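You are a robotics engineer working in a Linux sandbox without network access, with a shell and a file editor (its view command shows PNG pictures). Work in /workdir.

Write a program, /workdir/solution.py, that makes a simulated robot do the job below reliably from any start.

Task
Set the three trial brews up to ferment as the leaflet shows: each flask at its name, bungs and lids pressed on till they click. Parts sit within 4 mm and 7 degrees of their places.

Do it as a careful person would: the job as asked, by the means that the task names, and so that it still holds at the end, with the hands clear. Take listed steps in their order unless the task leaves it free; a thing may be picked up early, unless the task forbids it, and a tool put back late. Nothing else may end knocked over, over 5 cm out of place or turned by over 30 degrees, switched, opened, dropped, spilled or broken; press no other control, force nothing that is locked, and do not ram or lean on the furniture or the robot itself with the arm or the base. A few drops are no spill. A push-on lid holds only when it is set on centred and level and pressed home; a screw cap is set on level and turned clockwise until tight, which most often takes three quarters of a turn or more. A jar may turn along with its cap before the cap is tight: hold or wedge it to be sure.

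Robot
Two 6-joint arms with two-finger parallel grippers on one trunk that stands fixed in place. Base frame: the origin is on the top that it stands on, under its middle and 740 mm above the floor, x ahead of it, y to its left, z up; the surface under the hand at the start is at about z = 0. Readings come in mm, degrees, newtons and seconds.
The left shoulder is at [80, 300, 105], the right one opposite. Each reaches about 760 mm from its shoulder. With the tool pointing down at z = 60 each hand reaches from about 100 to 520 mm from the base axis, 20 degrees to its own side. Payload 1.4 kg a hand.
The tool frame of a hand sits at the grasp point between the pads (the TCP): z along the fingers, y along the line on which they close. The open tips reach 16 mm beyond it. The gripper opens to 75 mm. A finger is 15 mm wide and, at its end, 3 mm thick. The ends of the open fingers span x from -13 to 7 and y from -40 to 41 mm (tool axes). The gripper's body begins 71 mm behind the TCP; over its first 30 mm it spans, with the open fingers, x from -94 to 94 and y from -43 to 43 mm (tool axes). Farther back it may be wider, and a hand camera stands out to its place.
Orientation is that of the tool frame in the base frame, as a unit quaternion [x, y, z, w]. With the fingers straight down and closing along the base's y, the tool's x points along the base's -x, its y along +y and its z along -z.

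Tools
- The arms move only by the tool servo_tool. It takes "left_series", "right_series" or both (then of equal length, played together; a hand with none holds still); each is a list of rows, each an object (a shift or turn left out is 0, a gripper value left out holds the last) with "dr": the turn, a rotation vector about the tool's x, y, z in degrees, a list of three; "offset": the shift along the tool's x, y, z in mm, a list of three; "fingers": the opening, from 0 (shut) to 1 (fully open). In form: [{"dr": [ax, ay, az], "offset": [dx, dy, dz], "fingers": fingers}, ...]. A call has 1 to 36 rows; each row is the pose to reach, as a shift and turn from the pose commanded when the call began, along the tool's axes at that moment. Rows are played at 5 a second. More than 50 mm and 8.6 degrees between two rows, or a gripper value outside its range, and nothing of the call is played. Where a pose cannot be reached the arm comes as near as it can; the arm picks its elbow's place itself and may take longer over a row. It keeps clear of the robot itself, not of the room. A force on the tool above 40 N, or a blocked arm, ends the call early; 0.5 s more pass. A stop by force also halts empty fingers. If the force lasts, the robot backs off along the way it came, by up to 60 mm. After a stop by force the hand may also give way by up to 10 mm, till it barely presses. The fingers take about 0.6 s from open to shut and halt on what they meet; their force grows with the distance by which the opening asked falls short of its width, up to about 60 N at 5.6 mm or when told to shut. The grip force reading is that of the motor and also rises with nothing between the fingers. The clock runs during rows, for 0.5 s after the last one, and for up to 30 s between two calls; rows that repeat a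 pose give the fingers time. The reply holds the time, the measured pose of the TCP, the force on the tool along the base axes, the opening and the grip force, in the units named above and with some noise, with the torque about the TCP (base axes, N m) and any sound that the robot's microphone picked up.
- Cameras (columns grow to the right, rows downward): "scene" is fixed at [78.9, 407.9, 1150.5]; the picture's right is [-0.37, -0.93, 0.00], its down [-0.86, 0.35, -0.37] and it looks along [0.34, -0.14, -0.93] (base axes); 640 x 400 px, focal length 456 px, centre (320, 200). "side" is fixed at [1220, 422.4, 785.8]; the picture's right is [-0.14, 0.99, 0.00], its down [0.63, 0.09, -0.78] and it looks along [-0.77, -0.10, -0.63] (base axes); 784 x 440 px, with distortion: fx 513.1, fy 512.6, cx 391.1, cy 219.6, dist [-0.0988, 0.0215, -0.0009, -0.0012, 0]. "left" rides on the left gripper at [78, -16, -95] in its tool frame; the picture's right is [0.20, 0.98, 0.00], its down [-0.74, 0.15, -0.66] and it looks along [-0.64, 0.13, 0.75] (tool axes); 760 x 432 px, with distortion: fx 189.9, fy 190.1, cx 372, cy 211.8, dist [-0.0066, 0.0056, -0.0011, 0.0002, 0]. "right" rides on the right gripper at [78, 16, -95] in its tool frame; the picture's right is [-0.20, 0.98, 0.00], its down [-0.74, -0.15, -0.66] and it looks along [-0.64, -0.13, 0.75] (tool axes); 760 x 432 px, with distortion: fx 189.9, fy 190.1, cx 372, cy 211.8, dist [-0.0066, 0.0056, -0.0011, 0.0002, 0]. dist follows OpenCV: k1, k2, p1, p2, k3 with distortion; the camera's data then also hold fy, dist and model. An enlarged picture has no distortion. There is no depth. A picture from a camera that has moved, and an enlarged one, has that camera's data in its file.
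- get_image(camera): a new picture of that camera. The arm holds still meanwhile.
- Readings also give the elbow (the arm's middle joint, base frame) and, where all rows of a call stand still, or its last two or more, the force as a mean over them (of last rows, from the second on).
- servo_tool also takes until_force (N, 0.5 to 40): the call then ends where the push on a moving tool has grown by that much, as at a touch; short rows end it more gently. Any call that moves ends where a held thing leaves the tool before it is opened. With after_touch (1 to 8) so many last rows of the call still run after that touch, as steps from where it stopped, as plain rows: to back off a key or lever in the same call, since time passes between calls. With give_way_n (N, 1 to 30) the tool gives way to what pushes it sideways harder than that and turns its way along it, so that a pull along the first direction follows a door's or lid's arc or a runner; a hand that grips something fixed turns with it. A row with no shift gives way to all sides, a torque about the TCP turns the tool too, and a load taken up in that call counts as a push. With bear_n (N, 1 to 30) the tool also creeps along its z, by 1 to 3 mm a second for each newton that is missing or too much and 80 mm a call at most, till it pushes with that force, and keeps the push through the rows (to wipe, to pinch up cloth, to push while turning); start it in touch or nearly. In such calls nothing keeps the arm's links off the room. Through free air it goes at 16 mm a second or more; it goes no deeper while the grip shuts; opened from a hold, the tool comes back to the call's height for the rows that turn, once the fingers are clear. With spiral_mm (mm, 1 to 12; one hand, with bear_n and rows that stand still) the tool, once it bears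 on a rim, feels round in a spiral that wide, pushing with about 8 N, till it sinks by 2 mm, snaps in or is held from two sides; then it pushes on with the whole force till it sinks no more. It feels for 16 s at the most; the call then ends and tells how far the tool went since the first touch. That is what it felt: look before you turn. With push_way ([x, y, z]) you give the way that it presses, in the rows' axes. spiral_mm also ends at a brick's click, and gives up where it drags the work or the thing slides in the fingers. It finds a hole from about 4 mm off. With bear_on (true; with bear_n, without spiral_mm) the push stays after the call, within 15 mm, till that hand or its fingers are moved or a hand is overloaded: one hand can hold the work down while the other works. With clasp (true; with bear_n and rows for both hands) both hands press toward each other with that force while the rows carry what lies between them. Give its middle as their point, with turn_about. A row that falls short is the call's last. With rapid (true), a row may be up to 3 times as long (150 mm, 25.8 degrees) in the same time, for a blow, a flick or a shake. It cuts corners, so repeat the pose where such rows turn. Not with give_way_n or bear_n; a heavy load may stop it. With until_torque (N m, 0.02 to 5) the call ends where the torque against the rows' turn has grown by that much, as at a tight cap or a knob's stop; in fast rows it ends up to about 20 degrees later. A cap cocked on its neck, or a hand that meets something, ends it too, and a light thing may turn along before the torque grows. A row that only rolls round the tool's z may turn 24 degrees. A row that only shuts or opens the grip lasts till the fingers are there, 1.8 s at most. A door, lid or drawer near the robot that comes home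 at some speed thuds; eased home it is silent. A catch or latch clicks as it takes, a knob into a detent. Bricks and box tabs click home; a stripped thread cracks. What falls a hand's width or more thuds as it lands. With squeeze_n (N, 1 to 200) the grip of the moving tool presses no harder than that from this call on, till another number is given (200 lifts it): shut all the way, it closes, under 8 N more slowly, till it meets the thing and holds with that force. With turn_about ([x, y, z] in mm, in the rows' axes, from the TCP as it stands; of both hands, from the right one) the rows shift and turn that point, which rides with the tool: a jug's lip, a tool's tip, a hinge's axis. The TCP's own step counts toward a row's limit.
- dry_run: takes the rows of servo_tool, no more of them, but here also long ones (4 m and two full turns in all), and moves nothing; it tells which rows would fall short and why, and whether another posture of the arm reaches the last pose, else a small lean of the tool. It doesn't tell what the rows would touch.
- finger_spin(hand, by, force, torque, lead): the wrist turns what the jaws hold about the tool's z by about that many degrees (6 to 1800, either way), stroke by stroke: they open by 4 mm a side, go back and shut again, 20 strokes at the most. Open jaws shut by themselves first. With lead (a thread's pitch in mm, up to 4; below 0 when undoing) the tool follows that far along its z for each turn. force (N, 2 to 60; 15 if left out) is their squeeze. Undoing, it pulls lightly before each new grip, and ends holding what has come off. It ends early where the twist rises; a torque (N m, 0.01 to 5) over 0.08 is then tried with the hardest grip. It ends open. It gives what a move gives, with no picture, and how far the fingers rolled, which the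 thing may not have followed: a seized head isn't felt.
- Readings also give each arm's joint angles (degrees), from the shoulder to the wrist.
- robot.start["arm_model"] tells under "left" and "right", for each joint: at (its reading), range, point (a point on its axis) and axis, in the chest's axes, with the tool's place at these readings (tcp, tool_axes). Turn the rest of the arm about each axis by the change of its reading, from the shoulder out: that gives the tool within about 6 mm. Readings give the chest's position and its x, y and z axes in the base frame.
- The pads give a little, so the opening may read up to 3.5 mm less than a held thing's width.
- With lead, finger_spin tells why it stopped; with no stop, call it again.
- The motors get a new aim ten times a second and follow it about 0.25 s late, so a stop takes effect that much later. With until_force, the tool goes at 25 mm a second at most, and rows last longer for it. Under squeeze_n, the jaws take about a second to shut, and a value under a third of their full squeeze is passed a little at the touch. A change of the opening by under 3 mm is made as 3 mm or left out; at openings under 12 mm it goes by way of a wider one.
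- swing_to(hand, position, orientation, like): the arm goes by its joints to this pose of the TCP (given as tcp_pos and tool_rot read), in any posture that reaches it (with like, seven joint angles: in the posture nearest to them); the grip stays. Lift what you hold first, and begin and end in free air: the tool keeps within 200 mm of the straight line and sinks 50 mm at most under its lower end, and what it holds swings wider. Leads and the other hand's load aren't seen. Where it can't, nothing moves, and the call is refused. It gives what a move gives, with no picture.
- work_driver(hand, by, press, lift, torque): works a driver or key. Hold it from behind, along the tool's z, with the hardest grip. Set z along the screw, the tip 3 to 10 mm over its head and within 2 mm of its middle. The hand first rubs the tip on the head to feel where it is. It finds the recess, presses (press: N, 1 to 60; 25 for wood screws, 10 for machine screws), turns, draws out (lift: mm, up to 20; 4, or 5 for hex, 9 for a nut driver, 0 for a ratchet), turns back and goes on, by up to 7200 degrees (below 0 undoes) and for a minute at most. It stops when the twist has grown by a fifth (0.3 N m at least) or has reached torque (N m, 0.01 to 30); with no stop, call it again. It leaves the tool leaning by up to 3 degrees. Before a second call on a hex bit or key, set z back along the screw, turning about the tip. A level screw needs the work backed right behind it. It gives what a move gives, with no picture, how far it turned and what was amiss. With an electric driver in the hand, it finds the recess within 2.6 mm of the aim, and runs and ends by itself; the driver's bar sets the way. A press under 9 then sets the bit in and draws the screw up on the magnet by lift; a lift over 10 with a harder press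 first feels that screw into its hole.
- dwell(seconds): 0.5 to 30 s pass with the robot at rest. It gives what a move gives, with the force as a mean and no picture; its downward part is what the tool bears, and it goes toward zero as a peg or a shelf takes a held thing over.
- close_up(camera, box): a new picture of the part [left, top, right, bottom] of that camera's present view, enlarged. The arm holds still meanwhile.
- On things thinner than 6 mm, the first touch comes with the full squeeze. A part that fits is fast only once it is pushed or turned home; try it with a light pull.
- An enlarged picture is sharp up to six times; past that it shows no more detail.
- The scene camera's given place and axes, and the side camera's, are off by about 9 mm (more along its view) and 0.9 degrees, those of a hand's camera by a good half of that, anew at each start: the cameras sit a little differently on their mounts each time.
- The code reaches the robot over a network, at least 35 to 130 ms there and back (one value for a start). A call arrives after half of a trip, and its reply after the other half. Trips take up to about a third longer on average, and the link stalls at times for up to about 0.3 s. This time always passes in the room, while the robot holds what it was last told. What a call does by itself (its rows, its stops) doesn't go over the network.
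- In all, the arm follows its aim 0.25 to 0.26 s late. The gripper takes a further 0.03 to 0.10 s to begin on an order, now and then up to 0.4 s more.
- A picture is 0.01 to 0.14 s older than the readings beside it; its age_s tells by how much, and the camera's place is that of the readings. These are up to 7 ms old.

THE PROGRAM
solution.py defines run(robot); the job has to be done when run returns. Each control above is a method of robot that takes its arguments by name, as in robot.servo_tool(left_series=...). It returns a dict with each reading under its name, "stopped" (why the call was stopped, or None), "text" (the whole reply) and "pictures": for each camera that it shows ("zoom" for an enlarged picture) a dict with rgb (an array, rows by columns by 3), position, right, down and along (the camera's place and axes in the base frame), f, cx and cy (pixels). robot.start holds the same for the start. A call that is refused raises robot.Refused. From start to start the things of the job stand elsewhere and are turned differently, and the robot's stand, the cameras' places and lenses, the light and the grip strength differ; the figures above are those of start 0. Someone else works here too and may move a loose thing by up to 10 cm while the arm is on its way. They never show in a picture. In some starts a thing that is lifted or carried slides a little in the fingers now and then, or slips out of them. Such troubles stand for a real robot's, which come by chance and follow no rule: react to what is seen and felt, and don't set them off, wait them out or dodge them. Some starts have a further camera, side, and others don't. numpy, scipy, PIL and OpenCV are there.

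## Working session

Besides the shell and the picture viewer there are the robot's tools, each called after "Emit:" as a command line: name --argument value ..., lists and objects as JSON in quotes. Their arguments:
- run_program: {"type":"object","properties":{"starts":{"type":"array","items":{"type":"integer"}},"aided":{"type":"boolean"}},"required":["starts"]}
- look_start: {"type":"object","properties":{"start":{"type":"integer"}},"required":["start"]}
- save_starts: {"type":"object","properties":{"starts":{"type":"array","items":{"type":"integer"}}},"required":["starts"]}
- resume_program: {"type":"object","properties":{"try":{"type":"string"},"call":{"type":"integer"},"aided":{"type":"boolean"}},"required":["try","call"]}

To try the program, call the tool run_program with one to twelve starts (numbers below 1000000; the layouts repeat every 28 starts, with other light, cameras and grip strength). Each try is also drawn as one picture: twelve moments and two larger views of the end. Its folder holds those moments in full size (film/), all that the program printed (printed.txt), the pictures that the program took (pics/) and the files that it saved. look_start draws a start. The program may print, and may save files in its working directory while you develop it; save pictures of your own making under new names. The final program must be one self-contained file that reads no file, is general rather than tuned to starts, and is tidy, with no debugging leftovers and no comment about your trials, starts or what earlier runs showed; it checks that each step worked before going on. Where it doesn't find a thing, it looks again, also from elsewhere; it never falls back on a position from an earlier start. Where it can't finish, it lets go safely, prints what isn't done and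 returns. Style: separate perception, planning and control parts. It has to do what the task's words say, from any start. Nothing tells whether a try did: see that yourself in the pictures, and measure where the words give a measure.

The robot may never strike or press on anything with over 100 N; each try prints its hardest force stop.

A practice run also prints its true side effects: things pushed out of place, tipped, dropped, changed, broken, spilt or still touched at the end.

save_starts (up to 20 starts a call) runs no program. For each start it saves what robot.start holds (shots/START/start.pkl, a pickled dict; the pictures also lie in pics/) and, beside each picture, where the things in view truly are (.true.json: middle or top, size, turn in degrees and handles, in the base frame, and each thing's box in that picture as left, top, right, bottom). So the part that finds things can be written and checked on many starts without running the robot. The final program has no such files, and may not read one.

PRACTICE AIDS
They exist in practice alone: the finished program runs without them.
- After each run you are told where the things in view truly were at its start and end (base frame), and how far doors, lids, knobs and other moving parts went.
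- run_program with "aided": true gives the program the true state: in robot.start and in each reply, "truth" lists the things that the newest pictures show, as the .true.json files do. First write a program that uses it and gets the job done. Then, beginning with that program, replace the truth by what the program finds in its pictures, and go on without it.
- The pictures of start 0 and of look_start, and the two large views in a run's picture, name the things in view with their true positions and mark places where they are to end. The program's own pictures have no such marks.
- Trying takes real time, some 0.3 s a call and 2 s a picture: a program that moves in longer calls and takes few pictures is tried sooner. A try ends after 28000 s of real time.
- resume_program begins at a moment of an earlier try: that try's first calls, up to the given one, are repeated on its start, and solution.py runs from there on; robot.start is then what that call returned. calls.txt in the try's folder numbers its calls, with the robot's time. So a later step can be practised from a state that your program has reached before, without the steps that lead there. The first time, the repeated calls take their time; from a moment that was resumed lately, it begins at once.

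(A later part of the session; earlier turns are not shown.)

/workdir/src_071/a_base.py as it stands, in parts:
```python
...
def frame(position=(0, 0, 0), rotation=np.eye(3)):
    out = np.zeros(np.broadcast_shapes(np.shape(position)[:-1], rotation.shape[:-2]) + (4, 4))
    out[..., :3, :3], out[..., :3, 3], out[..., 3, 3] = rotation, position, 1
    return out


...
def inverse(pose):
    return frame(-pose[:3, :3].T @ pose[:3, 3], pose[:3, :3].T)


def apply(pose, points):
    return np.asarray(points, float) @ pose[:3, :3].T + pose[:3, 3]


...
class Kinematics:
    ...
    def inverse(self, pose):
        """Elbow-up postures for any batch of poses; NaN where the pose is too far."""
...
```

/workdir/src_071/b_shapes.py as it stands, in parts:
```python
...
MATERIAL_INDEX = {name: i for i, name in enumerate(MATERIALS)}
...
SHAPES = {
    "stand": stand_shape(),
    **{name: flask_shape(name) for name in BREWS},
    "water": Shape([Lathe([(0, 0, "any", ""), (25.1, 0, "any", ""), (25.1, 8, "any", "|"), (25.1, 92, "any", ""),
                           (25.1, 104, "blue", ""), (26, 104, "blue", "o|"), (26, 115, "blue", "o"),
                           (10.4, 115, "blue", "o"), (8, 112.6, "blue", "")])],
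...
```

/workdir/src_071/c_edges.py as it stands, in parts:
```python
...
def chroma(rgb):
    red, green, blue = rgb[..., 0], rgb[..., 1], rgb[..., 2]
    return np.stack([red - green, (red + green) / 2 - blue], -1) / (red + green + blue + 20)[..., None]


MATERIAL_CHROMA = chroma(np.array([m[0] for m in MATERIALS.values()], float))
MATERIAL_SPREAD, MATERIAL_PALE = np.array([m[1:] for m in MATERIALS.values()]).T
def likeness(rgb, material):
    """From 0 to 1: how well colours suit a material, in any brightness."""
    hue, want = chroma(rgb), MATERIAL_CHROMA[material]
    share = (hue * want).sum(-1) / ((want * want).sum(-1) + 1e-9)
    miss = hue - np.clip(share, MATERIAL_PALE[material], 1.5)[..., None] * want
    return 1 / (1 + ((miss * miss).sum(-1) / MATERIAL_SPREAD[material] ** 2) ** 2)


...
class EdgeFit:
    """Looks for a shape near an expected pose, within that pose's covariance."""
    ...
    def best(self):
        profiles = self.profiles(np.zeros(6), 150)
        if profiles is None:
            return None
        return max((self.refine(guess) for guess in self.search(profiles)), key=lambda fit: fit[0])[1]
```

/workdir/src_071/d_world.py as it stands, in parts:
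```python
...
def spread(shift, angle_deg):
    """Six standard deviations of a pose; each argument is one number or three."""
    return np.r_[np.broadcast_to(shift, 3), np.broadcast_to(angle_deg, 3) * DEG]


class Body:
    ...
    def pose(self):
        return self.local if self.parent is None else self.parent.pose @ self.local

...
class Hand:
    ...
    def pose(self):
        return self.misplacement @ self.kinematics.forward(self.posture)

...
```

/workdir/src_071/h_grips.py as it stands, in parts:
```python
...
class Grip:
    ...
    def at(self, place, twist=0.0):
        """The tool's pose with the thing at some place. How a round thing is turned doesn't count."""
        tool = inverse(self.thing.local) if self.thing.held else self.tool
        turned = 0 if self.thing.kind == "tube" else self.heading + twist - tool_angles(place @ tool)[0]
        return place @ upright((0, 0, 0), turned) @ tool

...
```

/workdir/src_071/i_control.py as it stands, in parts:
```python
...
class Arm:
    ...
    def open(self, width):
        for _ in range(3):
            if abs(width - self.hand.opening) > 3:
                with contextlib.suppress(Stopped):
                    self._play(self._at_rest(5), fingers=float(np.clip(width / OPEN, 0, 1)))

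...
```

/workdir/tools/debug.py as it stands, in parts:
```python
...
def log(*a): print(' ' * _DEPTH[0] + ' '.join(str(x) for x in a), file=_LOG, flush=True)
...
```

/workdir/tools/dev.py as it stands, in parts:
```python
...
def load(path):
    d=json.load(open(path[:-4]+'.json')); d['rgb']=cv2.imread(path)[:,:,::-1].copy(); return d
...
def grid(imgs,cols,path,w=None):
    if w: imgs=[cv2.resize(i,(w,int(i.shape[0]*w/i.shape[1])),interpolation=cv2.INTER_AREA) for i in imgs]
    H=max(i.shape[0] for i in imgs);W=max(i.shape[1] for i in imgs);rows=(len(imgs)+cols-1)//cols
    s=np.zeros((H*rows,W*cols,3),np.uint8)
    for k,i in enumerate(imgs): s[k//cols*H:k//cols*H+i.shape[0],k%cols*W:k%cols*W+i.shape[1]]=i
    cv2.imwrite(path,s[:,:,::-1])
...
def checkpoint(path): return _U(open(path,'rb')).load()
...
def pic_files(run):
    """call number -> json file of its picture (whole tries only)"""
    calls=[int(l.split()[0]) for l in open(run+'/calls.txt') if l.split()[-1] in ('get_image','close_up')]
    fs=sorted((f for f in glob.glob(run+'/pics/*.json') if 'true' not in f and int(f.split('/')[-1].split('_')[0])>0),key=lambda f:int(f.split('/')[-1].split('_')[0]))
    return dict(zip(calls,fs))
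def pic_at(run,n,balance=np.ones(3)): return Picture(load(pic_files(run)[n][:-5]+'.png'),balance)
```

View /tmp/m.png

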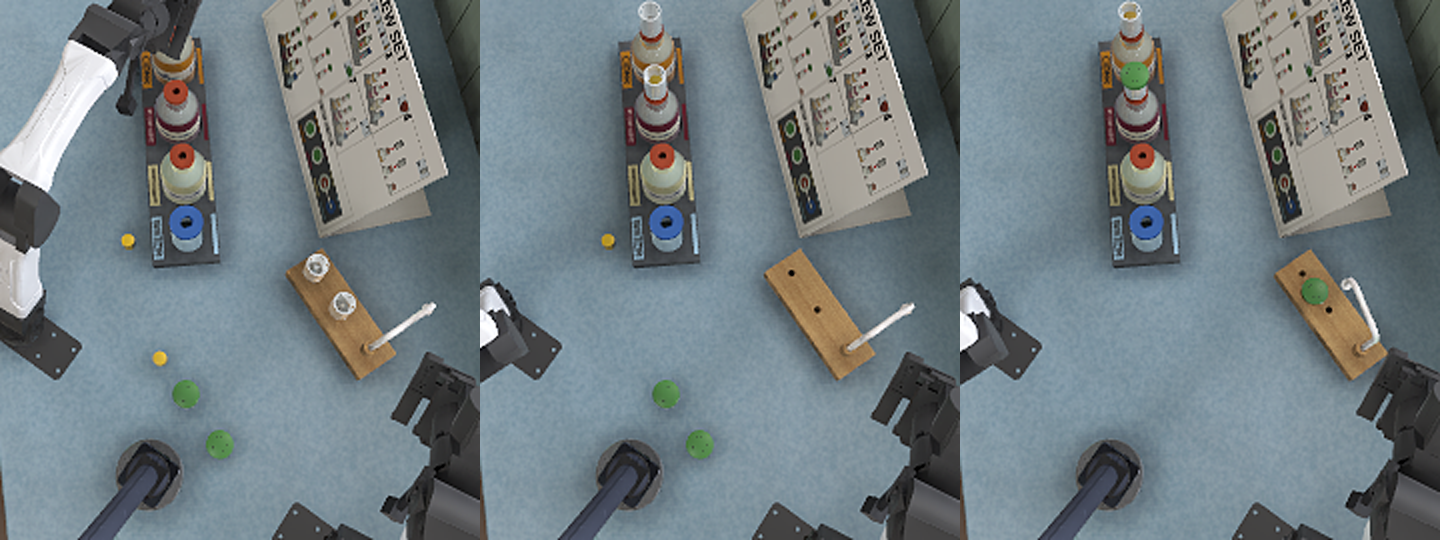

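```bash
cd /workdir && cat tools/t37.py; sed -n 300,345p src/b_shapes.py; cat src/c_edges.py
```

```text
exec(open('tools/dev.py').read())
import os
run=sys.argv[1]; side=sys.argv[2]
job=checkpoint(sorted(glob.glob(run+'/ck_*.pkl'))[0]); ims=[]
for n in map(int,sys.argv[3:]):
    pic,m,f=pic_of(run,n,job,side); ims.append(np.clip(pic.rgb,0,255).astype(np.uint8)[::-1,::-1])
ims=[cv2.resize(i,None,fx=min(420/i.shape[1],330/i.shape[0]),fy=min(420/i.shape[1],330/i.shape[0]),interpolation=cv2.INTER_AREA) for i in ims]
grid(ims,3,'/tmp/m.png')
    card = Block((420, 193, 265), "paper", top_width=6)
    return Shape([card], [card.hull])


SHAPES = {
    "stand": stand_shape(),
    **{name: flask_shape(name) for name in BREWS},
    "water": Shape([Lathe([(0, 0, "any", ""), (25.1, 0, "any", ""), (25.1, 8, "any", "|"), (25.1, 92, "any", ""),
                           (25.1, 104, "blue", ""), (26, 104, "blue", "o|"), (26, 115, "blue", "o"),
                           (10.4, 115, "blue", "o"), (8, 112.6, "blue", "")])],
                   [round_hull([(26, 0), (26, 115)])]),
    "bung": Shape([Lathe([(0, 0, "red", ""), (11.8, 0, "red", "o|"), (13.8, 7.5, "red", "|"), (13.8, 16, "red", ""),
                          (19, 16, "red", "o|"), (19, 28, "red", "o"), (6.6, 28, "red", "o"), (5.2, 26.6, "red", "")],
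                         step=2.5)],
                  [round_hull([(12, 0), (14, 16)]), round_hull([(19, 16), (19, 28)])]),
    "float": Shape([Lathe([(0, 0, "yellow", ""), (10.5, 0, "yellow", "o|"), (10.5, 29, "yellow", "o"),
                           (0, 30.2, "yellow", "")], step=2.0)],
                   [round_hull([(10.5, 0), (10.5, 30)])]),
    "lid": Shape([Lathe([(0, 0, "green", ""), (21.3, 0, "green", "o|"), (21.3, 11.5, "green", "o"),
                         (0, 11.5, "green", "")], step=2.5)],
                 [round_hull([(21.3, 0), (21.3, 11.5)])]),
    "cup": Shape([Lathe([(0, 0, "white", ""), (3.2, 0, "white", "o|"), (4.8, 3.5, "white", "|"), (4.8, 22, "white", ""),
                         (11, 22, "any", "|"), (17, 28, "white", "o|"), (17, 84, "white", "o"),
                         (14, 84, "white", "o"), (14, 30, "white", "")])],
                 [round_hull([(4.8, 0), (4.8, 22)]), round_hull([(11, 22), (17, 28), (17, 84)])]),
    "holder": Shape([Block((200, 70, 32), "wood"),
                     Lathe([(0, 32, "wood", ""), (11, 32, "wood", "|"), (11, 70, "wood", "o"), (6, 70, "wood", "")],
                           TUBE_SEAT[:2])],
                    [box_hull((-100, -35, 0), (100, 35, 32)), round_hull([(11, 32), (11, 70)], TUBE_SEAT[:2])]),
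    "tube": Shape([Pipe(4.8, TUBE_SPAN, 161, 16.5, 122),
                   Lathe([(0, 96, "white", ""), (3.2, 96, "white", "o|"), (4.8, 100, "white", "|"),
                          (4.8, 116, "white", ""), (8, 116, "white", "o|"), (8, 120, "white", "o"),
                          (4.8, 120, "white", "")], (TUBE_SPAN, 0))],
                  [round_hull([(5, 0), (5, 160)]), box_hull((-5, -5, 154), (TUBE_SPAN + 5, 5, 166)),
                   round_hull([(5, 96), (8, 118), (5, 160)], (TUBE_SPAN, 0))]),
    "leaflet": leaflet_shape(),
}


# ======================================================================================
# MODEL: the room that the robot takes
# ======================================================================================

def open_fingers_shape():
    """The open fingers' edges as the hand's own camera sees them."""
    outer = np.array([(7, 39.3, 15.4), (7.3, 43.9, -12.5), (8.8, 53, -36)])
# ======================================================================================
# PERCEPTION: fitting a shape's edges to a picture
# ======================================================================================

class Picture:
    """A picture with its lens. Its pose is the one that the robot reports."""

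    def __init__(self, data, balance=np.ones(3)):
        self.rgb = np.asarray(data["rgb"], np.float32) * np.float32(balance)
        self.size = np.array(self.rgb.shape[1::-1])
        self.focal = np.array([data["f"], data.get("fy", data["f"])], float)
        self.centre = np.array([data["cx"], data["cy"]], float) - 0.5
        self.distortion = data.get("dist")
        axes = np.array([data["right"], data["down"], data["along"]], float).T
        self.pose = frame(data["position"], Rotation.from_matrix(axes).as_matrix())

    def project(self, points):
        """Pixels of points given in the camera's axes."""
        depth = np.maximum(points[..., 2], 1.0)
        x, y = np.clip(points[..., 0] / depth, -4, 4), np.clip(points[..., 1] / depth, -4, 4)
        if self.distortion is not None:
            k1, k2, p1, p2, k3 = self.distortion
            r = np.minimum(x * x + y * y, 6.0)
            gain = 1 + r * (k1 + r * (k2 + r * k3))
            x, y = (x * gain + 2 * p1 * x * y + p2 * (r + 2 * x * x),
                    y * gain + 2 * p2 * x * y + p1 * (r + 2 * y * y))
        return np.stack([x, y], -1) * self.focal + self.centre

    def contains(self, points, border=3):
        pixels = self.project(points)
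        return (points[..., 2] > 15) & (pixels > border).all(-1) & (pixels < self.size - 1 - border).all(-1)

    def colours(self, pixels, image=None):
        flat = np.float32(pixels).reshape(-1, pixels.shape[-2], 2)
        image = self.rgb if image is None else image
        rows = [cv2.remap(image, flat[i:i + 30000], None, cv2.INTER_LINEAR, borderMode=cv2.BORDER_REPLICATE)
                for i in range(0, len(flat), 30000)]
        return np.concatenate(rows).reshape(pixels.shape[:-1] + image.shape[2:])


def chroma(rgb):
    red, green, blue = rgb[..., 0], rgb[..., 1], rgb[..., 2]
    return np.stack([red - green, (red + green) / 2 - blue], -1) / (red + green + blue + 20)[..., None]


MATERIAL_CHROMA = chroma(np.array([m[0] for m in MATERIALS.values()], float))
MATERIAL_SPREAD, MATERIAL_PALE = np.array([m[1:] for m in MATERIALS.values()]).T


def likeness(rgb, material):
    """From 0 to 1: how well colours suit a material, in any brightness."""
    hue, want = chroma(rgb), MATERIAL_CHROMA[material]
    share = (hue * want).sum(-1) / ((want * want).sum(-1) + 1e-9)
    miss = hue - np.clip(share, MATERIAL_PALE[material], 1.5)[..., None] * want
    return 1 / (1 + ((miss * miss).sum(-1) / MATERIAL_SPREAD[material] ** 2) ** 2)


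class Profiles:
    """The edges that a picture has across each sample of an outline, and how the pose moves them."""

    def __init__(self, picture, outline, pose, spread, widest):
        """pose: the thing in the camera's axes; spread: a root of that pose's covariance."""
        points = apply(pose, outline.points)
        pixels = picture.project(points)
        slopes = np.stack([picture.project(points + 0.05 * axis) - pixels for axis in pose[:3, :3].T], -1) / 0.05
        tangents = unit(np.einsum("nij,nj->ni", slopes, outline.tangents))
        normals = tangents[:, ::-1] * (-1, 1)
        normals *= np.where(np.einsum("ni,nij,nj->n", normals, slopes, outline.inward) < 0, -1, 1)[:, None]
        shifts = np.einsum("ni,nij->nj", normals, slopes)
        self.pixels, self.normals = pixels, normals
        self.jacobian = np.c_[shifts, np.cross(outline.points, shifts)]
        self.scale = np.median(np.linalg.norm(slopes, 2, axis=(1, 2)))       # pixels per mm
        self.sigma = np.linalg.norm(self.jacobian @ spread, axis=1)
        self.reach = int(np.clip(3.3 * np.percentile(self.sigma, 85) + 5, 6, widest))
        self.grain = float(np.clip(0.22 * self.scale, 0.7, 1.6))
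        self._find_edges(picture, outline, tangents)

    def _find_edges(self, picture, outline, tangents):
        gap = int(round(2.2 * self.grain))
        steps = np.arange(-self.reach - gap, self.reach + gap + 1.0)
        lines = self.pixels[:, None] + steps[:, None] * self.normals[:, None]
        beside = np.linspace(-1, 1, 5) * np.clip(0.7 * self.scale, 1, 4)
        strips = np.mean([picture.colours(lines + b * tangents[:, None]) for b in beside], axis=0)
        slope = np.linalg.norm(gaussian_filter1d(strips, self.grain, axis=1, order=1), axis=2) * 2.5 * self.grain
        smooth = gaussian_filter1d(strips, 0.7 * self.grain, axis=1)
        inner, outer = smooth[:, 2 * gap:], smooth[:, :-2 * gap]
        count = slope.shape[1]
        left, middle, right = (slope[:, gap + k:count - gap + k] for k in (-1, 0, 1))
        peak = (middle > left) & (middle >= right) & (middle > 3)
        self.offsets = steps[gap:-gap] + np.where(peak, (left - right) / (2 * (left - 2 * middle + right) - 1e-6), 0)
        own, other = outline.inner[:, None], outline.outer[:, None]
        suits = likeness(inner, own) * np.where(other == ANY, 1, 0.2 + 0.8 * likeness(outer, other))
        stands_out = np.where((other == ANY) & (MATERIAL_PALE[own] > 0.4) & (own != ANY),
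                              1 - 0.75 * likeness(outer, own), 1)
        contrast = middle ** 2 / (middle ** 2 + np.where(own == ANY, 9.0, 12.0) ** 2)
        inside = ((lines[:, gap:-gap] > gap) & (lines[:, gap:-gap] < picture.size - 1 - gap)).all(-1)
        self.strength = peak * inside * contrast * suits * stands_out

    def scores(self, moves, width):
        """How well each row of edge shifts meets edges, judged at a width in pixels."""
        heat = np.zeros_like(self.strength)
        for k in range(-int(2.5 * width), int(2.5 * width) + 1):
            heat = np.maximum(heat, np.roll(self.strength, k, axis=1) * np.exp(-0.5 * (k / width) ** 2))
        heat[:, [0, -1]] = 0
        columns = np.clip(np.rint(moves).astype(int) + self.reach, 0, 2 * self.reach)
        return np.log(0.15 + heat)[np.arange(len(heat)), columns].mean(1)

    def nearest(self, moves, width):
        """The best edge near each shifted sample: its offset and its weight."""
        weights = self.strength * np.exp(-0.5 * ((self.offsets - moves[:, None]) / width) ** 2)
        rows, best = np.arange(len(moves)), weights.argmax(1)
        return self.offsets[rows, best], weights[rows, best]


class Sighting:
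    """A thing's pose in a camera's axes as the picture alone has it: pose, twist and information."""

    def __init__(self, pose, twist, information, quality, count):
        self.pose, self.twist, self.information = pose, twist, information
        self.quality, self.count = quality, count


class EdgeFit:
    """Looks for a shape near an expected pose, within that pose's covariance."""

    EVIDENCE = 40.0      # how many independent edge samples a thing is worth
    FEWEST = 14

    def __init__(self, picture, shape, expected, covariance, hidden, rng):
        """hidden(points) tells which points, in the camera's axes, lie behind something else."""
        self.picture, self.shape, self.expected, self.hidden, self.rng = picture, shape, expected, hidden, rng
        values, vectors = np.linalg.eigh(covariance)
        self.spread = vectors * np.sqrt(np.maximum(values, 1e-12))

    def pose_at(self, guess):
        return self.expected @ twist_to_frame(self.spread @ guess)

    def profiles(self, guess, widest):
        pose = self.pose_at(guess)
        outline = self.shape.outline(inverse(pose)[:3, 3])
        outline = outline.pick(outline.seen & self.picture.contains(apply(pose, outline.points)))
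        if len(outline.points) >= self.FEWEST:
            outline = outline.pick(~self.hidden(apply(pose, outline.points)))
        if len(outline.points) < self.FEWEST:
            return None
        return Profiles(self.picture, outline, pose, self.spread, widest)

    def search(self, profiles):
        """A few distinct guesses at which many edges meet."""
        effect = profiles.jacobian @ self.spread
        guesses = np.vstack([np.zeros(6), 1.3 * self.rng.standard_normal((3000, 6))])
        width = max(0.3 * np.median(profiles.sigma), profiles.grain)
        gram = effect.T @ effect / len(effect)
        while True:
            scores = self.EVIDENCE * profiles.scores(guesses @ effect.T, width) - 0.5 * (guesses ** 2).sum(1)
            leaders = self._distinct(guesses[np.argsort(-scores)[:300]], effect, width, 12)
            if width <= profiles.grain:
                return self._distinct(leaders, effect, 3 * width, 4)
            scatter = np.linalg.cholesky(np.linalg.inv(3 * gram / width ** 2 + 3 * np.eye(6)))
            guesses = np.repeat(leaders, 120, axis=0)
            guesses = np.vstack([leaders, guesses + self.rng.standard_normal(guesses.shape) @ scatter.T])
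            width = max(0.6 * width, profiles.grain)

    @staticmethod
    def _distinct(guesses, effect, apart, most):
        moves, kept = guesses @ effect.T, []
        free = np.ones(len(guesses), bool)
        while free.any() and len(kept) < most:
            kept.append(int(np.argmax(free)))
            free &= np.sqrt(((moves - moves[kept[-1]]) ** 2).mean(1)) > apart
        return guesses[kept]

    def refine(self, guess):
        """Pulls a guess onto the edges near it; gives its score and the sighting."""
        for widths in ((4, 3, 2), (2, 1.5, 1.2, 1.2)):
            profiles = self.profiles(guess, 16)
            if profiles is None:
                return -np.inf, None
            effect, origin = profiles.jacobian @ self.spread, guess
            noise = np.hypot(0.35, 0.12 * profiles.scale)
            for width in widths:
                offsets, found = profiles.nearest(effect @ (guess - origin), width * profiles.grain)
                weights = found * min(1, self.EVIDENCE / max(found.sum(), 1)) / noise ** 2
                gram = (effect.T * weights) @ effect
                guess = np.linalg.solve(gram + np.eye(6), (effect.T * weights) @ offsets + gram @ origin)
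        information = (profiles.jacobian.T * weights) @ profiles.jacobian
        twist = np.linalg.lstsq(information, (profiles.jacobian.T * weights) @ offsets, rcond=1e-9)[0]
        score = self.EVIDENCE * np.log(0.15 + found).mean() - 0.5 * guess @ guess
        return score, Sighting(self.pose_at(origin), twist, information, found.mean(), len(found))

    def best(self):
        profiles = self.profiles(np.zeros(6), 150)
        if profiles is None:
            return None
        return max((self.refine(guess) for guess in self.search(profiles)), key=lambda fit: fit[0])[1]
```

```bash
cd /workdir && python3 - <<'EOF'
exec(open('tools/dev.py').read())
P=pic_files('runs/071_start66')
ims=[load(P[n][:-5]+'.png')['rgb'] for n in (634,652,658,663,666,669)]
grid(ims,3,'/tmp/m.png',500)
EOF
```

```text
(no output)
```

View /tmp/m.png

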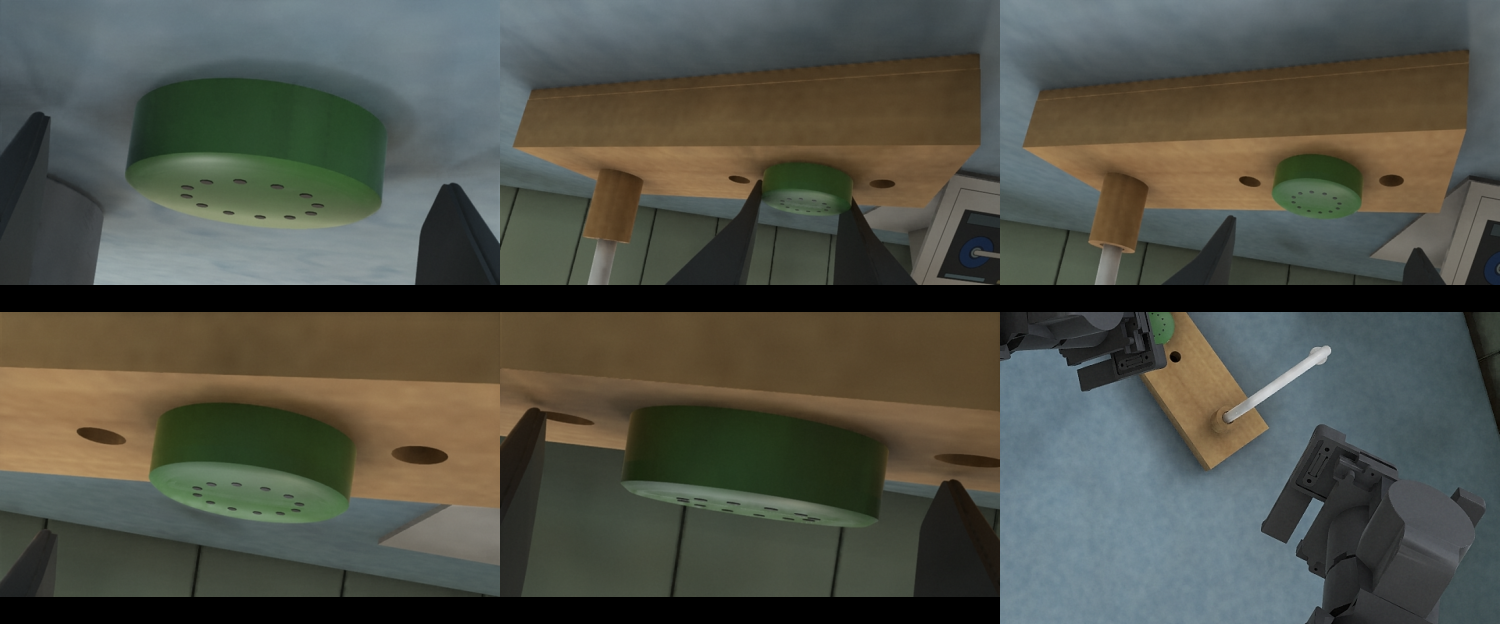

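```bash
cd /workdir && cut -c1-130 runs/071_start71/log.txt | grep -v "round\| miss \| bear " | awk '/checkpoint.*placed 8/{f=1} /checkpoint.*placed 9/{f=0} f' | grep -v " fit .*(0\.[0-2]" | head -60; echo; cut -c1-130 runs/071_start79/log.txt | grep -v "round\| miss \| bear " | awk '/checkpoint.*placed 10/{f=1} /checkpoint.*placed 11/{f=0} f' | grep -v " fit .*(0\.[0-2]" | head -60
```

```text
== checkpoint 533 placed 8 real 1067 wait 1000
[533 t598] place cup:ci
 chose ('cup', 'cider') 0.84 [385.7 -54.1]
 [533 t598] park R 1.22
 [533 t598] take L cup h-115/p45 on bung
  [539] left cup 79/81 at [-5.  -0.  10.9] tilt 0.3
  [542] left cup 74/75 at [-5.   0.  10.9] tilt 0.3
  [544] left cup 75/75 at [-5.   0.  10.9] tilt 0.3
  [545] shut 32.9 17.0
  [546] left cup 77/77 at [43.   2.6 43.1] tilt 1.3 w 32.9
  [548] left holder 70/70 at [380.6 -55.3   0.1] tilt 0.1
  [549] left cup 67/67 at [42.9  2.6 43.1] tilt 0.2 w 32.9
  [551] left holder 67/67 at [380.6 -55.3   0.1] tilt 0.1
  [552] left cup NO 21/30 at [42.9  2.6 43.1] tilt 0.1 w 31.9
  [553] side cup NO 18/23 at [42.9  2.6 43.1] tilt 0.1 w 31.9
  [554] left cup NO 21/38 at [42.9  2.6 43.1] tilt 0.1 w 31.9
  FAIL take the cup isn't where it was
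 [554 t622] recover the cup isn't where it was
 [555 t625] put L on bung
  leaving 0.84 h7/p45
  [561] side bung 0/71, cup NO 19/27 off [ -6.4 -18.2  43.4] tilt [0.6 2. ] w 31.9
  [562] left bung 58/58, cup NO 27/29 off [ -6.5 -18.4  42.9] tilt [0.6 2. ] w 31.9
  [563] side cup 18/52 off [-13.8 -21.1  36.1] tilt [-7.2  0.7] w 31.9
  FAIL come_in the arm can't reach there
  true [('flask', [520, 337, 87], -147, 3), ('k cup', [518, 322, 214], -31, 4), (' bung', [521, 342, 163], -147, 3)]
 [563 t633] recover the arm can't reach there
 [563 t633] put L on bung
  leaving -1.0 h173/p37
  true [('flask', [520, 337, 87], -147, 3), ('k cup', [518, 322, 214], -31, 4), (' bung', [521, 342, 163], -147, 3)]
  FAIL put the cup can't be set down as it is held
 [563 t633] recover the cup can't be set down as it is held
 [563 t633] put L on bung
  leaving -1.0 h173/p37
  true [('flask', [520, 337, 87], -147, 3), ('k cup', [518, 322, 214], -31, 4), (' bung', [521, 342, 163], -147, 3)]
  FAIL put the cup can't be set down as it is held
[563 t633] recover the cup can't be set down as it is held
leaving 0.24 h-63/p37
[563 t633] put L on holder
 leaving 0.24 h-63/p37
 [569] scene holder NO 38/38 off [-4.  -1.6 40.7] tilt [0.8 0.3] w 31.9
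 [570] side holder 49/49, cup NO 12/27 off [-4.  -1.6 40.7] tilt [0.8 0.3] w 31.9
 [571] left holder 60/60, cup 16/66 off [-1.5 -2.4 22.9] tilt [9.8 3.2] w 31.9
 [573] left holder 69/69, cup 66/67 off [-2.  -2.8 33.4] tilt [0.7 0.2] w 31.9
 [575] left holder 69/69, cup 64/63 off [-1.4  0.9 27.3] tilt [ 0.2 -0. ] w 31.9
 [577] left holder 69/69, cup 65/65 off [-0.2 -0.3 30.8] tilt [-0.   0.1] w 31.9
 [577 t650] _lower L on holder h-63/p37
  [579] left holder 70/70, cup 65/65 off [-0.3  1.1 22.5] tilt [-0.2 -0.1] w 31.9
  [581] left holder 70/70, cup 69/69 off [-0.5  0.2 11.8] tilt [-0.1  0. ] w 31.9
  [583] left holder 72/72, cup 74/75 off [-0.3  0.5  2.9] tilt [-0.3 -0.1] w 31.9
  [584] press 2.0 [384.6 -51.2  96.2] F [-1.6, 0.0, -0.7]
  [585] left holder 72/72, cup 72/72 off [-2.6 -0.5  0.1] tilt [0.4 0.1] w 31.9
 [585 t658] _let_go L on holder h-63/p37
 true [('k cup', [389, -50, 52], -100, 0), ('older', [385, -52, 35], -160, 0)]
[587 t662] confirm L cup on holder
 [589] left holder 66/66, cup 80/80 at [-4.3 -1.4 10.3] tilt 0.1
[589 t665] place cup:ci
 chose ('cup', 'cider') 0.84 [384.1 -52.2]
 [589 t665] park R 1.22
 [589 t665] take L cup h-100/p50 on bung
  [595] left cup 83/83 at [-4.3 -1.3 10.6] tilt 0.2

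== checkpoint 559 placed 10 real 1171 wait 1093
[559 t642] place float:ci
 chose ('float', 'cider') 0.46 [145.4 164.6]
 [559 t642] park R 1.22
 [559 t642] take L float h-134/p35 on cup
  [565] left float 94/94 at [146.8 161.9   0.3] tilt 0.0
  [568] left float 78/79 at [146.8 161.8   0.3] tilt 0.0
  [570] left float 76/74 at [146.8 161.7   0.3] tilt 0.0
  [571] shut 19.7 17.5
  [572] left float 84/85 at [14.   0.5 27.6] tilt 1.3 w 19.7
  [574] left float 88/88 at [14.1  0.5 27.5] tilt 0.3 w 19.7
 [574 t665] put L on cup
  leaving -1.0 h-2/p34
  true [('float', [150, 166, 42], -102, 1)]
  FAIL put the float can't be set down as it is held
 [574 t665] recover the float can't be set down as it is held
 [574 t665] put L on cup
  leaving -1.0 h-2/p34
  true [('float', [150, 166, 42], -102, 1)]
  FAIL put the float can't be set down as it is held
 [574 t665] recover the float can't be set down as it is held
 [574 t665] put L on cup
  leaving -1.0 h-2/p34
  true [('float', [150, 166, 42], -102, 1)]
  FAIL put the float can't be set down as it is held
[574 t665] recover the float can't be set down as it is held
leaving 0.98 h-59/p34
[574 t665] put L on bench
 leaving 0.98 h-59/p34
 [580] left float 85/88 off [-1.1 -1.7 32.5] tilt [0.4 0.4] w 19.7
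 [582] left float 87/90 off [-0.3 -0.4 12.5] tilt [0.4 0.1] w 19.7
 [582 t674] _lower L on bench h-59/p34
  [584] left float 80/80 off [-0.7 -0.8  5.2] tilt [ 0.1 -0.1] w 19.7
  [586] left float 82/82 off [ 1. -0.  1.] tilt [-0.5 -0. ] w 19.7
  [587] press 2.0 [232.6 -43.5  31.6] F [-1.4, 2.4, 1.4]
  [588] left float 81/87 off [ 1.  -1.1  0.9] tilt [-0.4 -0. ] w 19.7
 [588 t680] _let_go L on bench h-59/p34
 true [('float', [244, -39, 15], -27, 0)]
[590 t683] confirm L float on bench
 [592] left float 95/95 at [235.5 -46.    0.4] tilt 0.2
[592 t686] place float:ci
 chose ('float', 'cider') 1.15 [235.5 -45.9]
 [592 t686] park R 1.22
 [592 t686] take L float h-60/p40 on cup
  [597] left float 91/92 at [235.  -46.3   0.4] tilt 0.2
  [600] left float 73/75 at [235.  -46.3   0.4] tilt 0.1
  [602] left float 69/70 at [235.  -46.3   0.3] tilt 0.0
  [604] left float 84/83 at [235.  -46.3   0.3] tilt 0.0
  [606] left float 73/73 at [235.  -46.3   0.3] tilt 0.1
  [607] shut 19.7 17.0
  [608] left float 93/93 at [16.6  0.5 27.3] tilt 0.7 w 19.7
  [610] left float 81/82 at [16.6  0.5 27. ] tilt 0.3 w 19.7
 [610 t706] put L on cup
  leaving 0.97 h4/p40
  [616] left cup 83/84, float 88/88 off [-1.  -2.2 69.7] tilt [-0.1 -0.3] w 19.7
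  [618] left cup 82/82, float 89/89 off [-0.9 -2.1 61.2] tilt [ 0.4 -0.1] w 19.7
  [620] left cup 82/82, float 87/87 off [ 0.7  0.8 57. ] tilt [0.1 0. ] w 19.7
  [620 t719] _lower L on cup h4/p40
   [622] left cup 79/78, float 83/83 off [ 0.1 -0.9 47.9] tilt [ 0.2 -0.2] w 19.7
   [624] left cup 80/80, float 75/76 off [ 0.1 -0.8 40. ] tilt [ 0.3 -0.1] w 19.7
```

```bash
cd /workdir && cat tools/t74.py; python3 tools/t74.py runs/071_start* | cut -c1-160
```

```text
exec(open('/workdir/tools/dev.py').read())
import re,os
# quality stats per kind (held / not), per run
for run in sys.argv[1:]:
    L=open(run+'/log.txt').read().split('\n'); Q={}
    for l in L:
        m=re.match(r'\s*\[(\d+)\] (left|right) (.*?) (at|off) ',l)
        if not m: continue
        parts=m[3].split(', ')
        for i,p in enumerate(parts):
            k=p.split()[0]; q=[int(x) for x in p.split()[-1].split('/') if x!='-']
            if q: Q.setdefault(k+('*' if ' w ' in l and i==len(parts)-1 else ''),[]).append(max(q))
    job=checkpoint(sorted(glob.glob(run+'/ck_*.pkl'))[0])
    print(run[-7:], job.eyes.cameras['left'].balance, ' '.join(f"{k}{np.percentile(Q[k],10):.0f}-{np.median(Q[k]):.0f}" for k in ('cup','cup*','tube','tube*','lid*','float','float*','holder','water','ginger') if k in Q))
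start20 [0.88 1.   1.12] cup59-72 cup*67-72 tube54-63 tube*57-62 lid*61-70 float57-71 float*58-71 holder28-29 water78-81 ginger38-46
_start4 [0.98 0.99 1.03] cup74-80 cup*69-74 tube56-58 tube*61-63 lid*52-60 float78-85 float*62-73 holder64-71 water76-82 ginger50-55
start66 [0.96 0.99 1.05] cup73-83 cup*77-82 lid*51-70 float73-88 float*81-84 holder62-69 water76-80 ginger56-60
start67 [0.92 0.99 1.08] cup82-88 cup*72-79 tube61-62 tube*67-70 lid*67-74 float71-80 float*64-75 holder59-65 water82-84 ginger55-58
start69 [1.   1.   1.01] cup74-80 cup*73-79 tube78-80 tube*75-82 lid*69-76 float78-82 float*78-87 holder48-51 water86-89 ginger55-60
start71 [0.94 0.97 1.08] cup68-82 cup*61-67 tube61-70 tube*56-64 lid*53-66 float76-86 float*76-82 holder42-69 water81-87 ginger48-53
start72 [0.92 0.99 1.09] cup72-80 cup*66-72 tube67-74 tube*61-69 lid*47-64 float60-72 float*57-72 holder35-42 water73-76 ginger38-47
start78 [1. 1. 1.] cup76-82 cup*70-76 tube42-55 tube*58-60 lid*64-68 float53-84 float*70-80 holder72-83 water81-88 ginger54-61
start79 [0.97 0.99 1.04] cup73-80 cup*81-85 tube70-72 tube*75-79 lid*61-75 float73-80 float*80-87 holder46-51 water62-92 ginger58-60
start80 [0.94 0.99 1.07] cup75-87 cup*75-85 tube66-72 tube*63-69 lid*71-80 float76-84 float*72-84 holder52-59 water87-93 ginger56-62
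start81 [0.91 0.99 1.1 ] cup75-84 cup*71-76 tube69-73 tube*73-76 lid*61-68 float14-80 float*75-83 holder52-55 water84-88 ginger56-60
start82 [0.96 0.98 1.06] cup76-82 cup*67-78 tube63-65 tube*75-80 lid*59-71 float70-84 float*72-84 holder51-55 water82-84 ginger59-62
```

```bash
cd /workdir && cat tools/t75.py; for r in runs/071_start72 runs/071_start4 runs/071_start71; do grep -h "left.*lid" $r/log.txt | grep -E "lid (NO )?[1-5][0-9]/" | cut -c1-110 | head -8; done
```

```text
exec(open('/workdir/tools/dev.py').read())
import re
SETS=[((192,190,185),.04),((180,187,191),.04),((180,187,191),.05),((186,188,188),.06)]
W=MATERIAL_INDEX['white']
for run in sys.argv[1:]:
    for ck in sorted(glob.glob(run+'/ck_*.pkl'),key=lambda f:int(f.split('_')[-1][:-4])):
        job=checkpoint(ck)
        if len(job.placed) not in (8,14): continue
        thing=list(job.placed.values())[-1]; cam=job.eyes.cameras['left']
        if thing.kind not in('cup','tube'): continue
        try: pic,_=picture_at(run,job)
        except IndexError: continue
        pts=np.array([(0,0,z) for z in range(32,75,4)]) if thing.kind=='cup' else SHAPES['tube'].pieces[0].centre_line()[25:55]
        c=pic.colours(pic.project(apply(inverse(cam.pose)@thing.pose,pts))[None])[0]; out=[]
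        for col,sp in SETS:
            MATERIAL_CHROMA[W]=chroma(np.array(col,float)); MATERIAL_SPREAD[W]=sp
            a=job.eyes.sight(cam,pic,thing); keep=thing.local; bad=[]
            for d in ((14,0,0),(0,14,0),(-14,0,0),(0,-14,0),(0,0,20)):
                thing.local=shifted(keep,np.array(d)*1.5); b=job.eyes.sight(cam,pic,thing,slack=spread(2.5,1.5)); bad.append(b.quality if b else 0)
            thing.local=keep; out.append(f'{a.quality*100:.0f}/{np.median(bad)*100:.0f}')
        print(run[-7:],thing.kind,np.median(chroma(c),0)*100,*out)
  [675] left lid 49/51 at [75.1 63.8 -0.7] tilt 0.0
  [677] left lid 53/53 at [ 5.8  0.4 17.5] tilt 0.5 w 40.6
  [713] left lid 57/57 at [130.  174.3  -0.8] tilt 0.0
  [715] left lid 55/54 at [ 0.3  0.3 19.9] tilt 0.3 w 40.7
  [717] left lid 49/49 at [ 0.2  0.3 20. ] tilt 0.2 w 40.7
  [723] left lid 59/59 off [ 0.3 -1.4 32. ] tilt [0.3 0.1] w 40.7
  [725] left lid 51/51 off [-0.1  0.7 11.2] tilt [ 0.6 -0. ] w 40.7
  [727] left lid 49/49 off [ 0.7 -0.5 10.1] tilt [-0.  -0.1] w 40.7
  [651] left lid 59/59 at [-5.3 90.7 -0.3] tilt 0.0
  [653] left lid 58/58 at [-5.4 90.6 -0.4] tilt 0.1
  [655] left lid 57/56 at [ 7.8  0.7 18.6] tilt 0.7 w 40.9
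  [703] left lid 54/61 at [105.3  98.5  -0.7] tilt 0.1
  [705] left lid 57/60 at [105.2  98.3  -0.8] tilt 0.1
  [707] left lid 58/61 at [105.1  98.3  -0.9] tilt 0.1
  [709] left lid NO 37/41 at [13.3 -0.2 14.5] tilt 0.1 w 40.3
  [720] left cup 82/82, lid 51/51 off [-3.4 -0.1 26.3] tilt [ 0.9 -0.3] w 40.1
  [718] left lid 56/54 at [ 8.9  1.4 17.1] tilt 0.6 w 40.9
  [760] left lid 49/52 at [ 8.8  1.7 16.1] tilt 1.2 w 40.5
  [769] left cup 85/85, lid 47/45 off [-2.  -0.4 28. ] tilt [0.3 0.1] w 40.5
  [771] left cup 83/83, lid 53/47 off [ 0.9 -1.5 19.8] tilt [0.3 0.1] w 40.5
  [773] left cup 79/79, lid 50/53 off [ 1.  -0.7 15.5] tilt [ 0.1 -0. ] w 40.5
   [775] left cup 81/81, lid 53/52 off [ 0.1 -0.4  8.4] tilt [0.1 0.1] w 40.5
   [777] left cup 83/83, lid 58/58 off [1.3 0.7 1.3] tilt [0.1 0.1] w 40.5
   [779] left cup 82/82, lid 55/60 off [1.9 0.6 0.8] tilt [-0.2 -0. ] w 40.5
```

```bash
cd /workdir && cat > tools/t76.py <<'EOF'
exec(open('/workdir/tools/dev.py').read())
import re
SETS=[((66,138,66),.05,.45),((66,138,66),.07,.45),((68,134,58),.06,.4),((70,134,56),.07,.35),((68,134,58),.08,.35)]
W=MATERIAL_INDEX['green']; rng=np.random.default_rng(0); ALL=[]
for run in sys.argv[1:]:
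    P=pic_files(run); job=checkpoint(sorted(glob.glob(run+'/ck_*.pkl'),key=lambda f:int(f.split('_')[-1][:-4]))[-1]); cam=job.eyes.cameras['left']
    for l in open(run+'/log.txt'):
        m=re.match(r'\s*\[(\d+)\] left lid (NO )?(\d+)/(\d+) at \[(.*?)\]',l)
        if not m or not 30<int(m[3])<60: continue
        n=int(m[1]); pic=pic_at(run,n,cam.balance); at=np.array([float(v) for v in m[5].split()])
        R=pic.pose[:3,:3].T
        d=load(P[n][:-5]+'.png'); g=likeness(pic.rgb,W)>.5; g&=(pic.rgb[...,1]>1.35*pic.rgb[...,0])
        if ' w ' in l: p=apply(inverse(cam.local),at)
        elif abs(at[2])<2: p=apply(inverse(pic.pose),at)
        else: p=apply(inverse(pic.pose),[379,-66,32])
        exp=frame(p,R); hid=lambda pts:np.zeros(len(pts),bool)
        f=max(filter(None,(EdgeFit(pic,SHAPES['lid'],exp,np.diag(spread(7,3)**2),hid,rng).best() for _ in range(3))),key=lambda f:f.quality)
        out=[]
        for col,sp,pale in SETS:
            MATERIAL_CHROMA[W]=chroma(np.array(col,float)); MATERIAL_SPREAD[W]=sp; MATERIAL_PALE[W]=pale
            a=EdgeFit(pic,SHAPES['lid'],f.pose,np.diag(spread(1,1)**2),hid,rng).best()
            bad=[EdgeFit(pic,SHAPES['lid'],f.pose@frame(d),np.diag(spread(2.5,2)**2),hid,rng).best() for d in ((18,0,0),(0,18,0),(-18,0,0),(0,-18,0),(0,0,18),(0,0,-18))]
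            out.append((a.quality,np.median([b.quality if b else 0 for b in bad])))
        col,sp,pale=SETS[0]; MATERIAL_CHROMA[W]=chroma(np.array(col,float)); MATERIAL_SPREAD[W]=sp; MATERIAL_PALE[W]=pale
        ALL.append(out); print(run[-7:],n,m[3],*[f'{a*100:.0f}/{b*100:.0f}' for a,b in out])
print(np.mean(ALL,0).T)
EOF
python3 tools/t76.py runs/071_start66 runs/071_start72 runs/071_start4 runs/071_start71 runs/068_start12 runs/068_start5
```

```text
start66 593 58 24/21 24/23 21/21 24/21 30/26
start66 595 57 52/18 54/20 50/20 51/23 56/26
start66 663 55 19/20 21/23 21/24 22/29 22/29
start66 666 38 8/14 18/16 15/21 33/27 21/31
start72 675 49 51/17 56/16 46/17 47/17 54/19
start72 677 53 50/15 53/15 47/15 47/15 52/17
start72 713 57 56/8 61/7 53/8 55/9 62/10
start72 715 55 50/6 54/8 48/7 50/9 57/11
start72 717 49 46/5 54/7 49/5 51/7 58/9
start72 745 46 26/19 30/20 22/21 23/23 28/27
start72 747 42 41/19 45/19 36/14 37/15 45/20
start72 763 48 24/15 26/18 22/16 21/17 24/26
start72 765 43 40/19 46/20 36/16 37/17 46/18
_start4 651 59 16/18 17/18 18/21 18/19 19/22
_start4 653 58 17/17 18/18 17/18 18/18 19/18
_start4 655 57 51/16 53/18 51/17 53/18 56/21
_start4 703 54 61/22 62/26 58/27 60/29 65/28
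_start4 705 57 62/24 63/24 59/32 60/36 65/40
_start4 707 58 61/20 63/24 59/27 60/26 65/27
_start4 709 37 36/18 39/19 44/25 41/25 47/28
start71 718 56 52/15 53/16 52/16 53/20 56/18
start71 760 49 55/22 56/23 56/21 57/22 59/26
start12 731 57 57/18 60/19 54/22 54/22 60/22
start12 733 56 57/17 60/17 54/20 54/21 59/21
start12 735 57 57/17 60/17 54/17 54/21 59/22
start12 737 58 58/19 61/19 54/21 55/21 60/22
start12 739 59 59/17 61/19 55/21 56/22 61/22
start12 741 58 55/13 57/16 51/18 51/18 56/20
start12 782 52 53/31 53/16 51/29 50/25 55/35
start12 788 57 60/22 59/22 57/33 56/22 60/28
_start5 733 59 57/14 61/15 55/15 57/17 62/19
[[0.46 0.48 0.44 0.45 0.5 ]
 [0.17 0.18 0.2  0.2  0.23]]
```

```bash
cd /workdir && for f in runs/0[5-7]*/log.txt; do grep -n -i "left the\|slip" $f | head -3 | while read l; do n=${l%%:*}; echo "$f $(sed -n "$((n-3)),$((n))p" $f | cut -c1-90 | tr -s ' ' | tr '\n' '|')"; done; done | cut -c1-330 | head -20
```

```text
runs/058_start34/log.txt  [71 t64] put L on stand| leaving 0.77 h-39/p50| [72] round scene st tu pl ci gi | !! 73 ['stopped in row 9 (left hand): the held thing left the tool; the commanded pose i|
runs/058_start34/log.txt  [72] round scene st tu pl ci gi | !! 73 ['stopped in row 9 (left hand): the held thing left the tool; the commanded pose i| true []| FAIL put stopped in row 9 (left hand): the held thing left the tool; the commanded pose |
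runs/058_start34/log.txt  !! 73 ['stopped in row 9 (left hand): the held thing left the tool; the commanded pose i| true []| FAIL put stopped in row 9 (left hand): the held thing left the tool; the commanded pose |[73 t68] recover stopped in row 9 (left hand): the held thing left the tool; the commanded|
runs/068_start19/log.txt  [182] left plum 60/60 at [738.4 498.6 -0.2] tilt 0.0| [183] shut 37.8 54.5| [184] left plum 49/48 at [140.2 0.9 11.2] tilt 0.5 w 37.8| !! 189 ['stopped (left hand): the held thing left the tool; the commanded pose is now th|
runs/068_start19/log.txt  [183] shut 37.8 54.5| [184] left plum 49/48 at [140.2 0.9 11.2] tilt 0.5 w 37.8| !! 189 ['stopped (left hand): the held thing left the tool; the commanded pose is now th| FAIL glide stopped (left hand): the held thing left the tool; the commanded pose is now |
runs/068_start19/log.txt  [184] left plum 49/48 at [140.2 0.9 11.2] tilt 0.5 w 37.8| !! 189 ['stopped (left hand): the held thing left the tool; the commanded pose is now th| FAIL glide stopped (left hand): the held thing left the tool; the commanded pose is now |[189 t174] recover stopped (left hand): the held thing left the to
runs/068_start20/log.txt  [74] left water 75/76 at [716.6 387. -0. ] tilt 0.2| [75] shut 51.0 35.3| [76] left water 79/81 at [97.8 -0.4 45.1] tilt 0.7 w 51.0| !! 77 ['stopped in row 7 (left hand): the held thing left the tool; the commanded pose i|
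runs/068_start20/log.txt  [76] left water 79/81 at [97.8 -0.4 45.1] tilt 0.7 w 51.0| !! 77 ['stopped in row 7 (left hand): the held thing left the tool; the commanded pose i| lead from 1.0 to 7.0 [-0.1 0.9 -0.4 0.1 0.3 0.1] planned [ 0. -0.9 -0.6 -2.1 0.4 | FAIL glide stopped in row 7 (left hand): the held thing left the tool; t
runs/068_start20/log.txt  !! 77 ['stopped in row 7 (left hand): the held thing left the tool; the commanded pose i| lead from 1.0 to 7.0 [-0.1 0.9 -0.4 0.1 0.3 0.1] planned [ 0. -0.9 -0.6 -2.1 0.4 | FAIL glide stopped in row 7 (left hand): the held thing left the tool; the commanded pos|[77 t58] recover stopped in row 7 (left ha
```

```bash
cd /workdir && for s in 72 78 81 79 4; do echo == $s; cut -c1-130 runs/071_start$s/log.txt | grep -v "round\| miss \| bear " | grep -v " fit .*(0\.[0-2]" | grep -B5 -A6 "FAIL take\|NO 37/41" | head -28; done
```

```text
== 72
 [173 t156] take L plum h19/p80 on stand
  [179] left plum 43/44 at [745.3 484.6  -0.3] tilt 0.1
  [182] left plum 37/37 at [745.3 484.7  -0.3] tilt 0.1
  [184] left plum 36/37 at [745.2 484.8  -0.3] tilt 0.2
  [186] left plum NO 32/35 at [745.2 484.8  -0.3] tilt 0.2
  FAIL take the plum isn't where it was
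[186 t173] recover the plum isn't where it was
 [187 t176] find plum
  again scene plum False [745.2 484.8]
  [194] fit plum [713. 448.] (0.61, 203)
  again right plum True [739.6 483.3]
[194 t176] place plum:pl cider:ci
--
 [736 t817] take L lid h-69/p45 on cup
  [742] left lid 60/60 at [189.8 -47.5  -0.7] tilt 0.4
  [745] left lid 46/50 at [189.9 -47.5  -0.8] tilt 0.3
  [746] shut 40.6 32.0
  [747] left lid NO 42/42 at [11.5  1.3 15.2] tilt 0.3 w 40.6
  FAIL take the lid isn't where it was
[748 t831] recover the lid isn't where it was
 [749 t834] find lid
  [751] fit lid [193. -55.] None
  again scene lid False [189.9 -47.5]
  again right lid False [189.9 -47.5]
  [754] fit lid [193. -49.] (0.6, 81)
== 78
 chose ('float', 'plum') 0.92 [202.5 188.8]
 [606 t681] park R 1.22
 [606 t681] take L float h-78/p40 on cup
  [613] left float 94/94 at [203.3 189.5   0.1] tilt 0.1
  [616] left float NO 9/10 at [203.3 189.5   0.1] tilt 0.1
  FAIL take the float isn't where it was
[616 t696] recover the float isn't where it was
 [617 t700] find float
  [619] fit float [260. 248.] (0.89, 67)
  again scene float True [260.2 250.7]
[619 t700] place float:pl float:ci
 chose ('float', 'plum') 0.98 [260.2 250.7]
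--
 [780 t911] park R 1.22
 [780 t911] take L tube h-50/p40 on bung
  [787] left tube 68/73 at [69.2 -0.4  5.9] tilt 1.6
  [790] left tube 54/55 at [69.2 -0.4  5.9] tilt 1.6
  [792] left tube 42/44 at [70.  -0.4  6.1] tilt 2.3
  [794] left tube NO 37/41 at [70.  -0.4  6.1] tilt 2.3
  [795] side tube 63/64 at [71.4 -1.   5.8] tilt 1.9
  [796] shut 7.8 41.1
  [797] left tube 59/60 at [126.4  81.   82.7] tilt 2.0 w 7.8
  [799] left holder 72/70 at [330.3 -35.6   0.3] tilt 0.1
  [800] left tube 59/59 at [126.3  81.1  83.1] tilt 0.5 w 7.8
  [802] left holder 72/76 at [330.3 -35.5   0.3] tilt 0.1
== 81
  strayed left [('float', array([227., 172.]))]
  [612] left float NO 5/15 at [227.4 172.4   0.2] tilt 0.0
  again scene float False [227.4 172.4]
  [616] left float NO 5/13 at [227.4 172.4   0.2] tilt 0.0
  [617] side float NO 1/2 at [227.4 172.4   0.2] tilt 0.0
  FAIL take the float isn't where it was
[617 t706] recover the float isn't where it was
 [617 t706] find float
  again scene float False [227.4 172.4]
  again right float False [227.4 172.4]
  [623] fit float [286. 231.] (0.93, 73)
  again left float True [299.7 223.5]
== 79
  [704] left lid 78/78 at [ 109.4 -196.1   -0.8] tilt 0.4
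  [707] left lid 60/62 at [ 109.5 -195.9   -0.8] tilt 0.4
  [708] shut 40.0 32.7
  [709] left lid NO 39/38 at [ 9.3 -1.2 16.7] tilt 0.4 w 40.0
  [710] side lid NO -/- at [ 9.3 -1.2 16.7] tilt 0.4 w 40.0
  FAIL take the lid isn't where it was
[711 t837] recover the lid isn't where it was
 [712 t840] find lid
  again scene lid False [ 109.5 -195.9]
  again right lid False [ 109.5 -195.9]
  [716] fit lid [ 115. -194.] (0.81, 81)
  again left lid True [ 110.8 -196.9]
== 4
  [700] left lid 72/74 at [105.4  98.6  -0.7] tilt 0.1
  [703] left lid 54/61 at [105.3  98.5  -0.7] tilt 0.1
  [705] left lid 57/60 at [105.2  98.3  -0.8] tilt 0.1
  [707] left lid 58/61 at [105.1  98.3  -0.9] tilt 0.1
  [708] shut 40.3 30.6
  [709] left lid NO 37/41 at [13.3 -0.2 14.5] tilt 0.1 w 40.3
  [710] side lid 49/49 at [10.4  0.3 15.4] tilt 0.8 w 40.3
  [712] left lid 70/67 at [11.1  0.7 15.2] tilt 0.2 w 40.3
 [712 t850] put L on cup
  leaving 0.94 h10/p45
  [718] scene cup 98/98 off [-1.4  0.1 25.8] tilt [ 0.7 -0.1] w 40.1
  [719] side cup 72/72, lid 54/44 off [-3.4  0.1 26.4] tilt [ 0.9 -0.2] w 40.1
```

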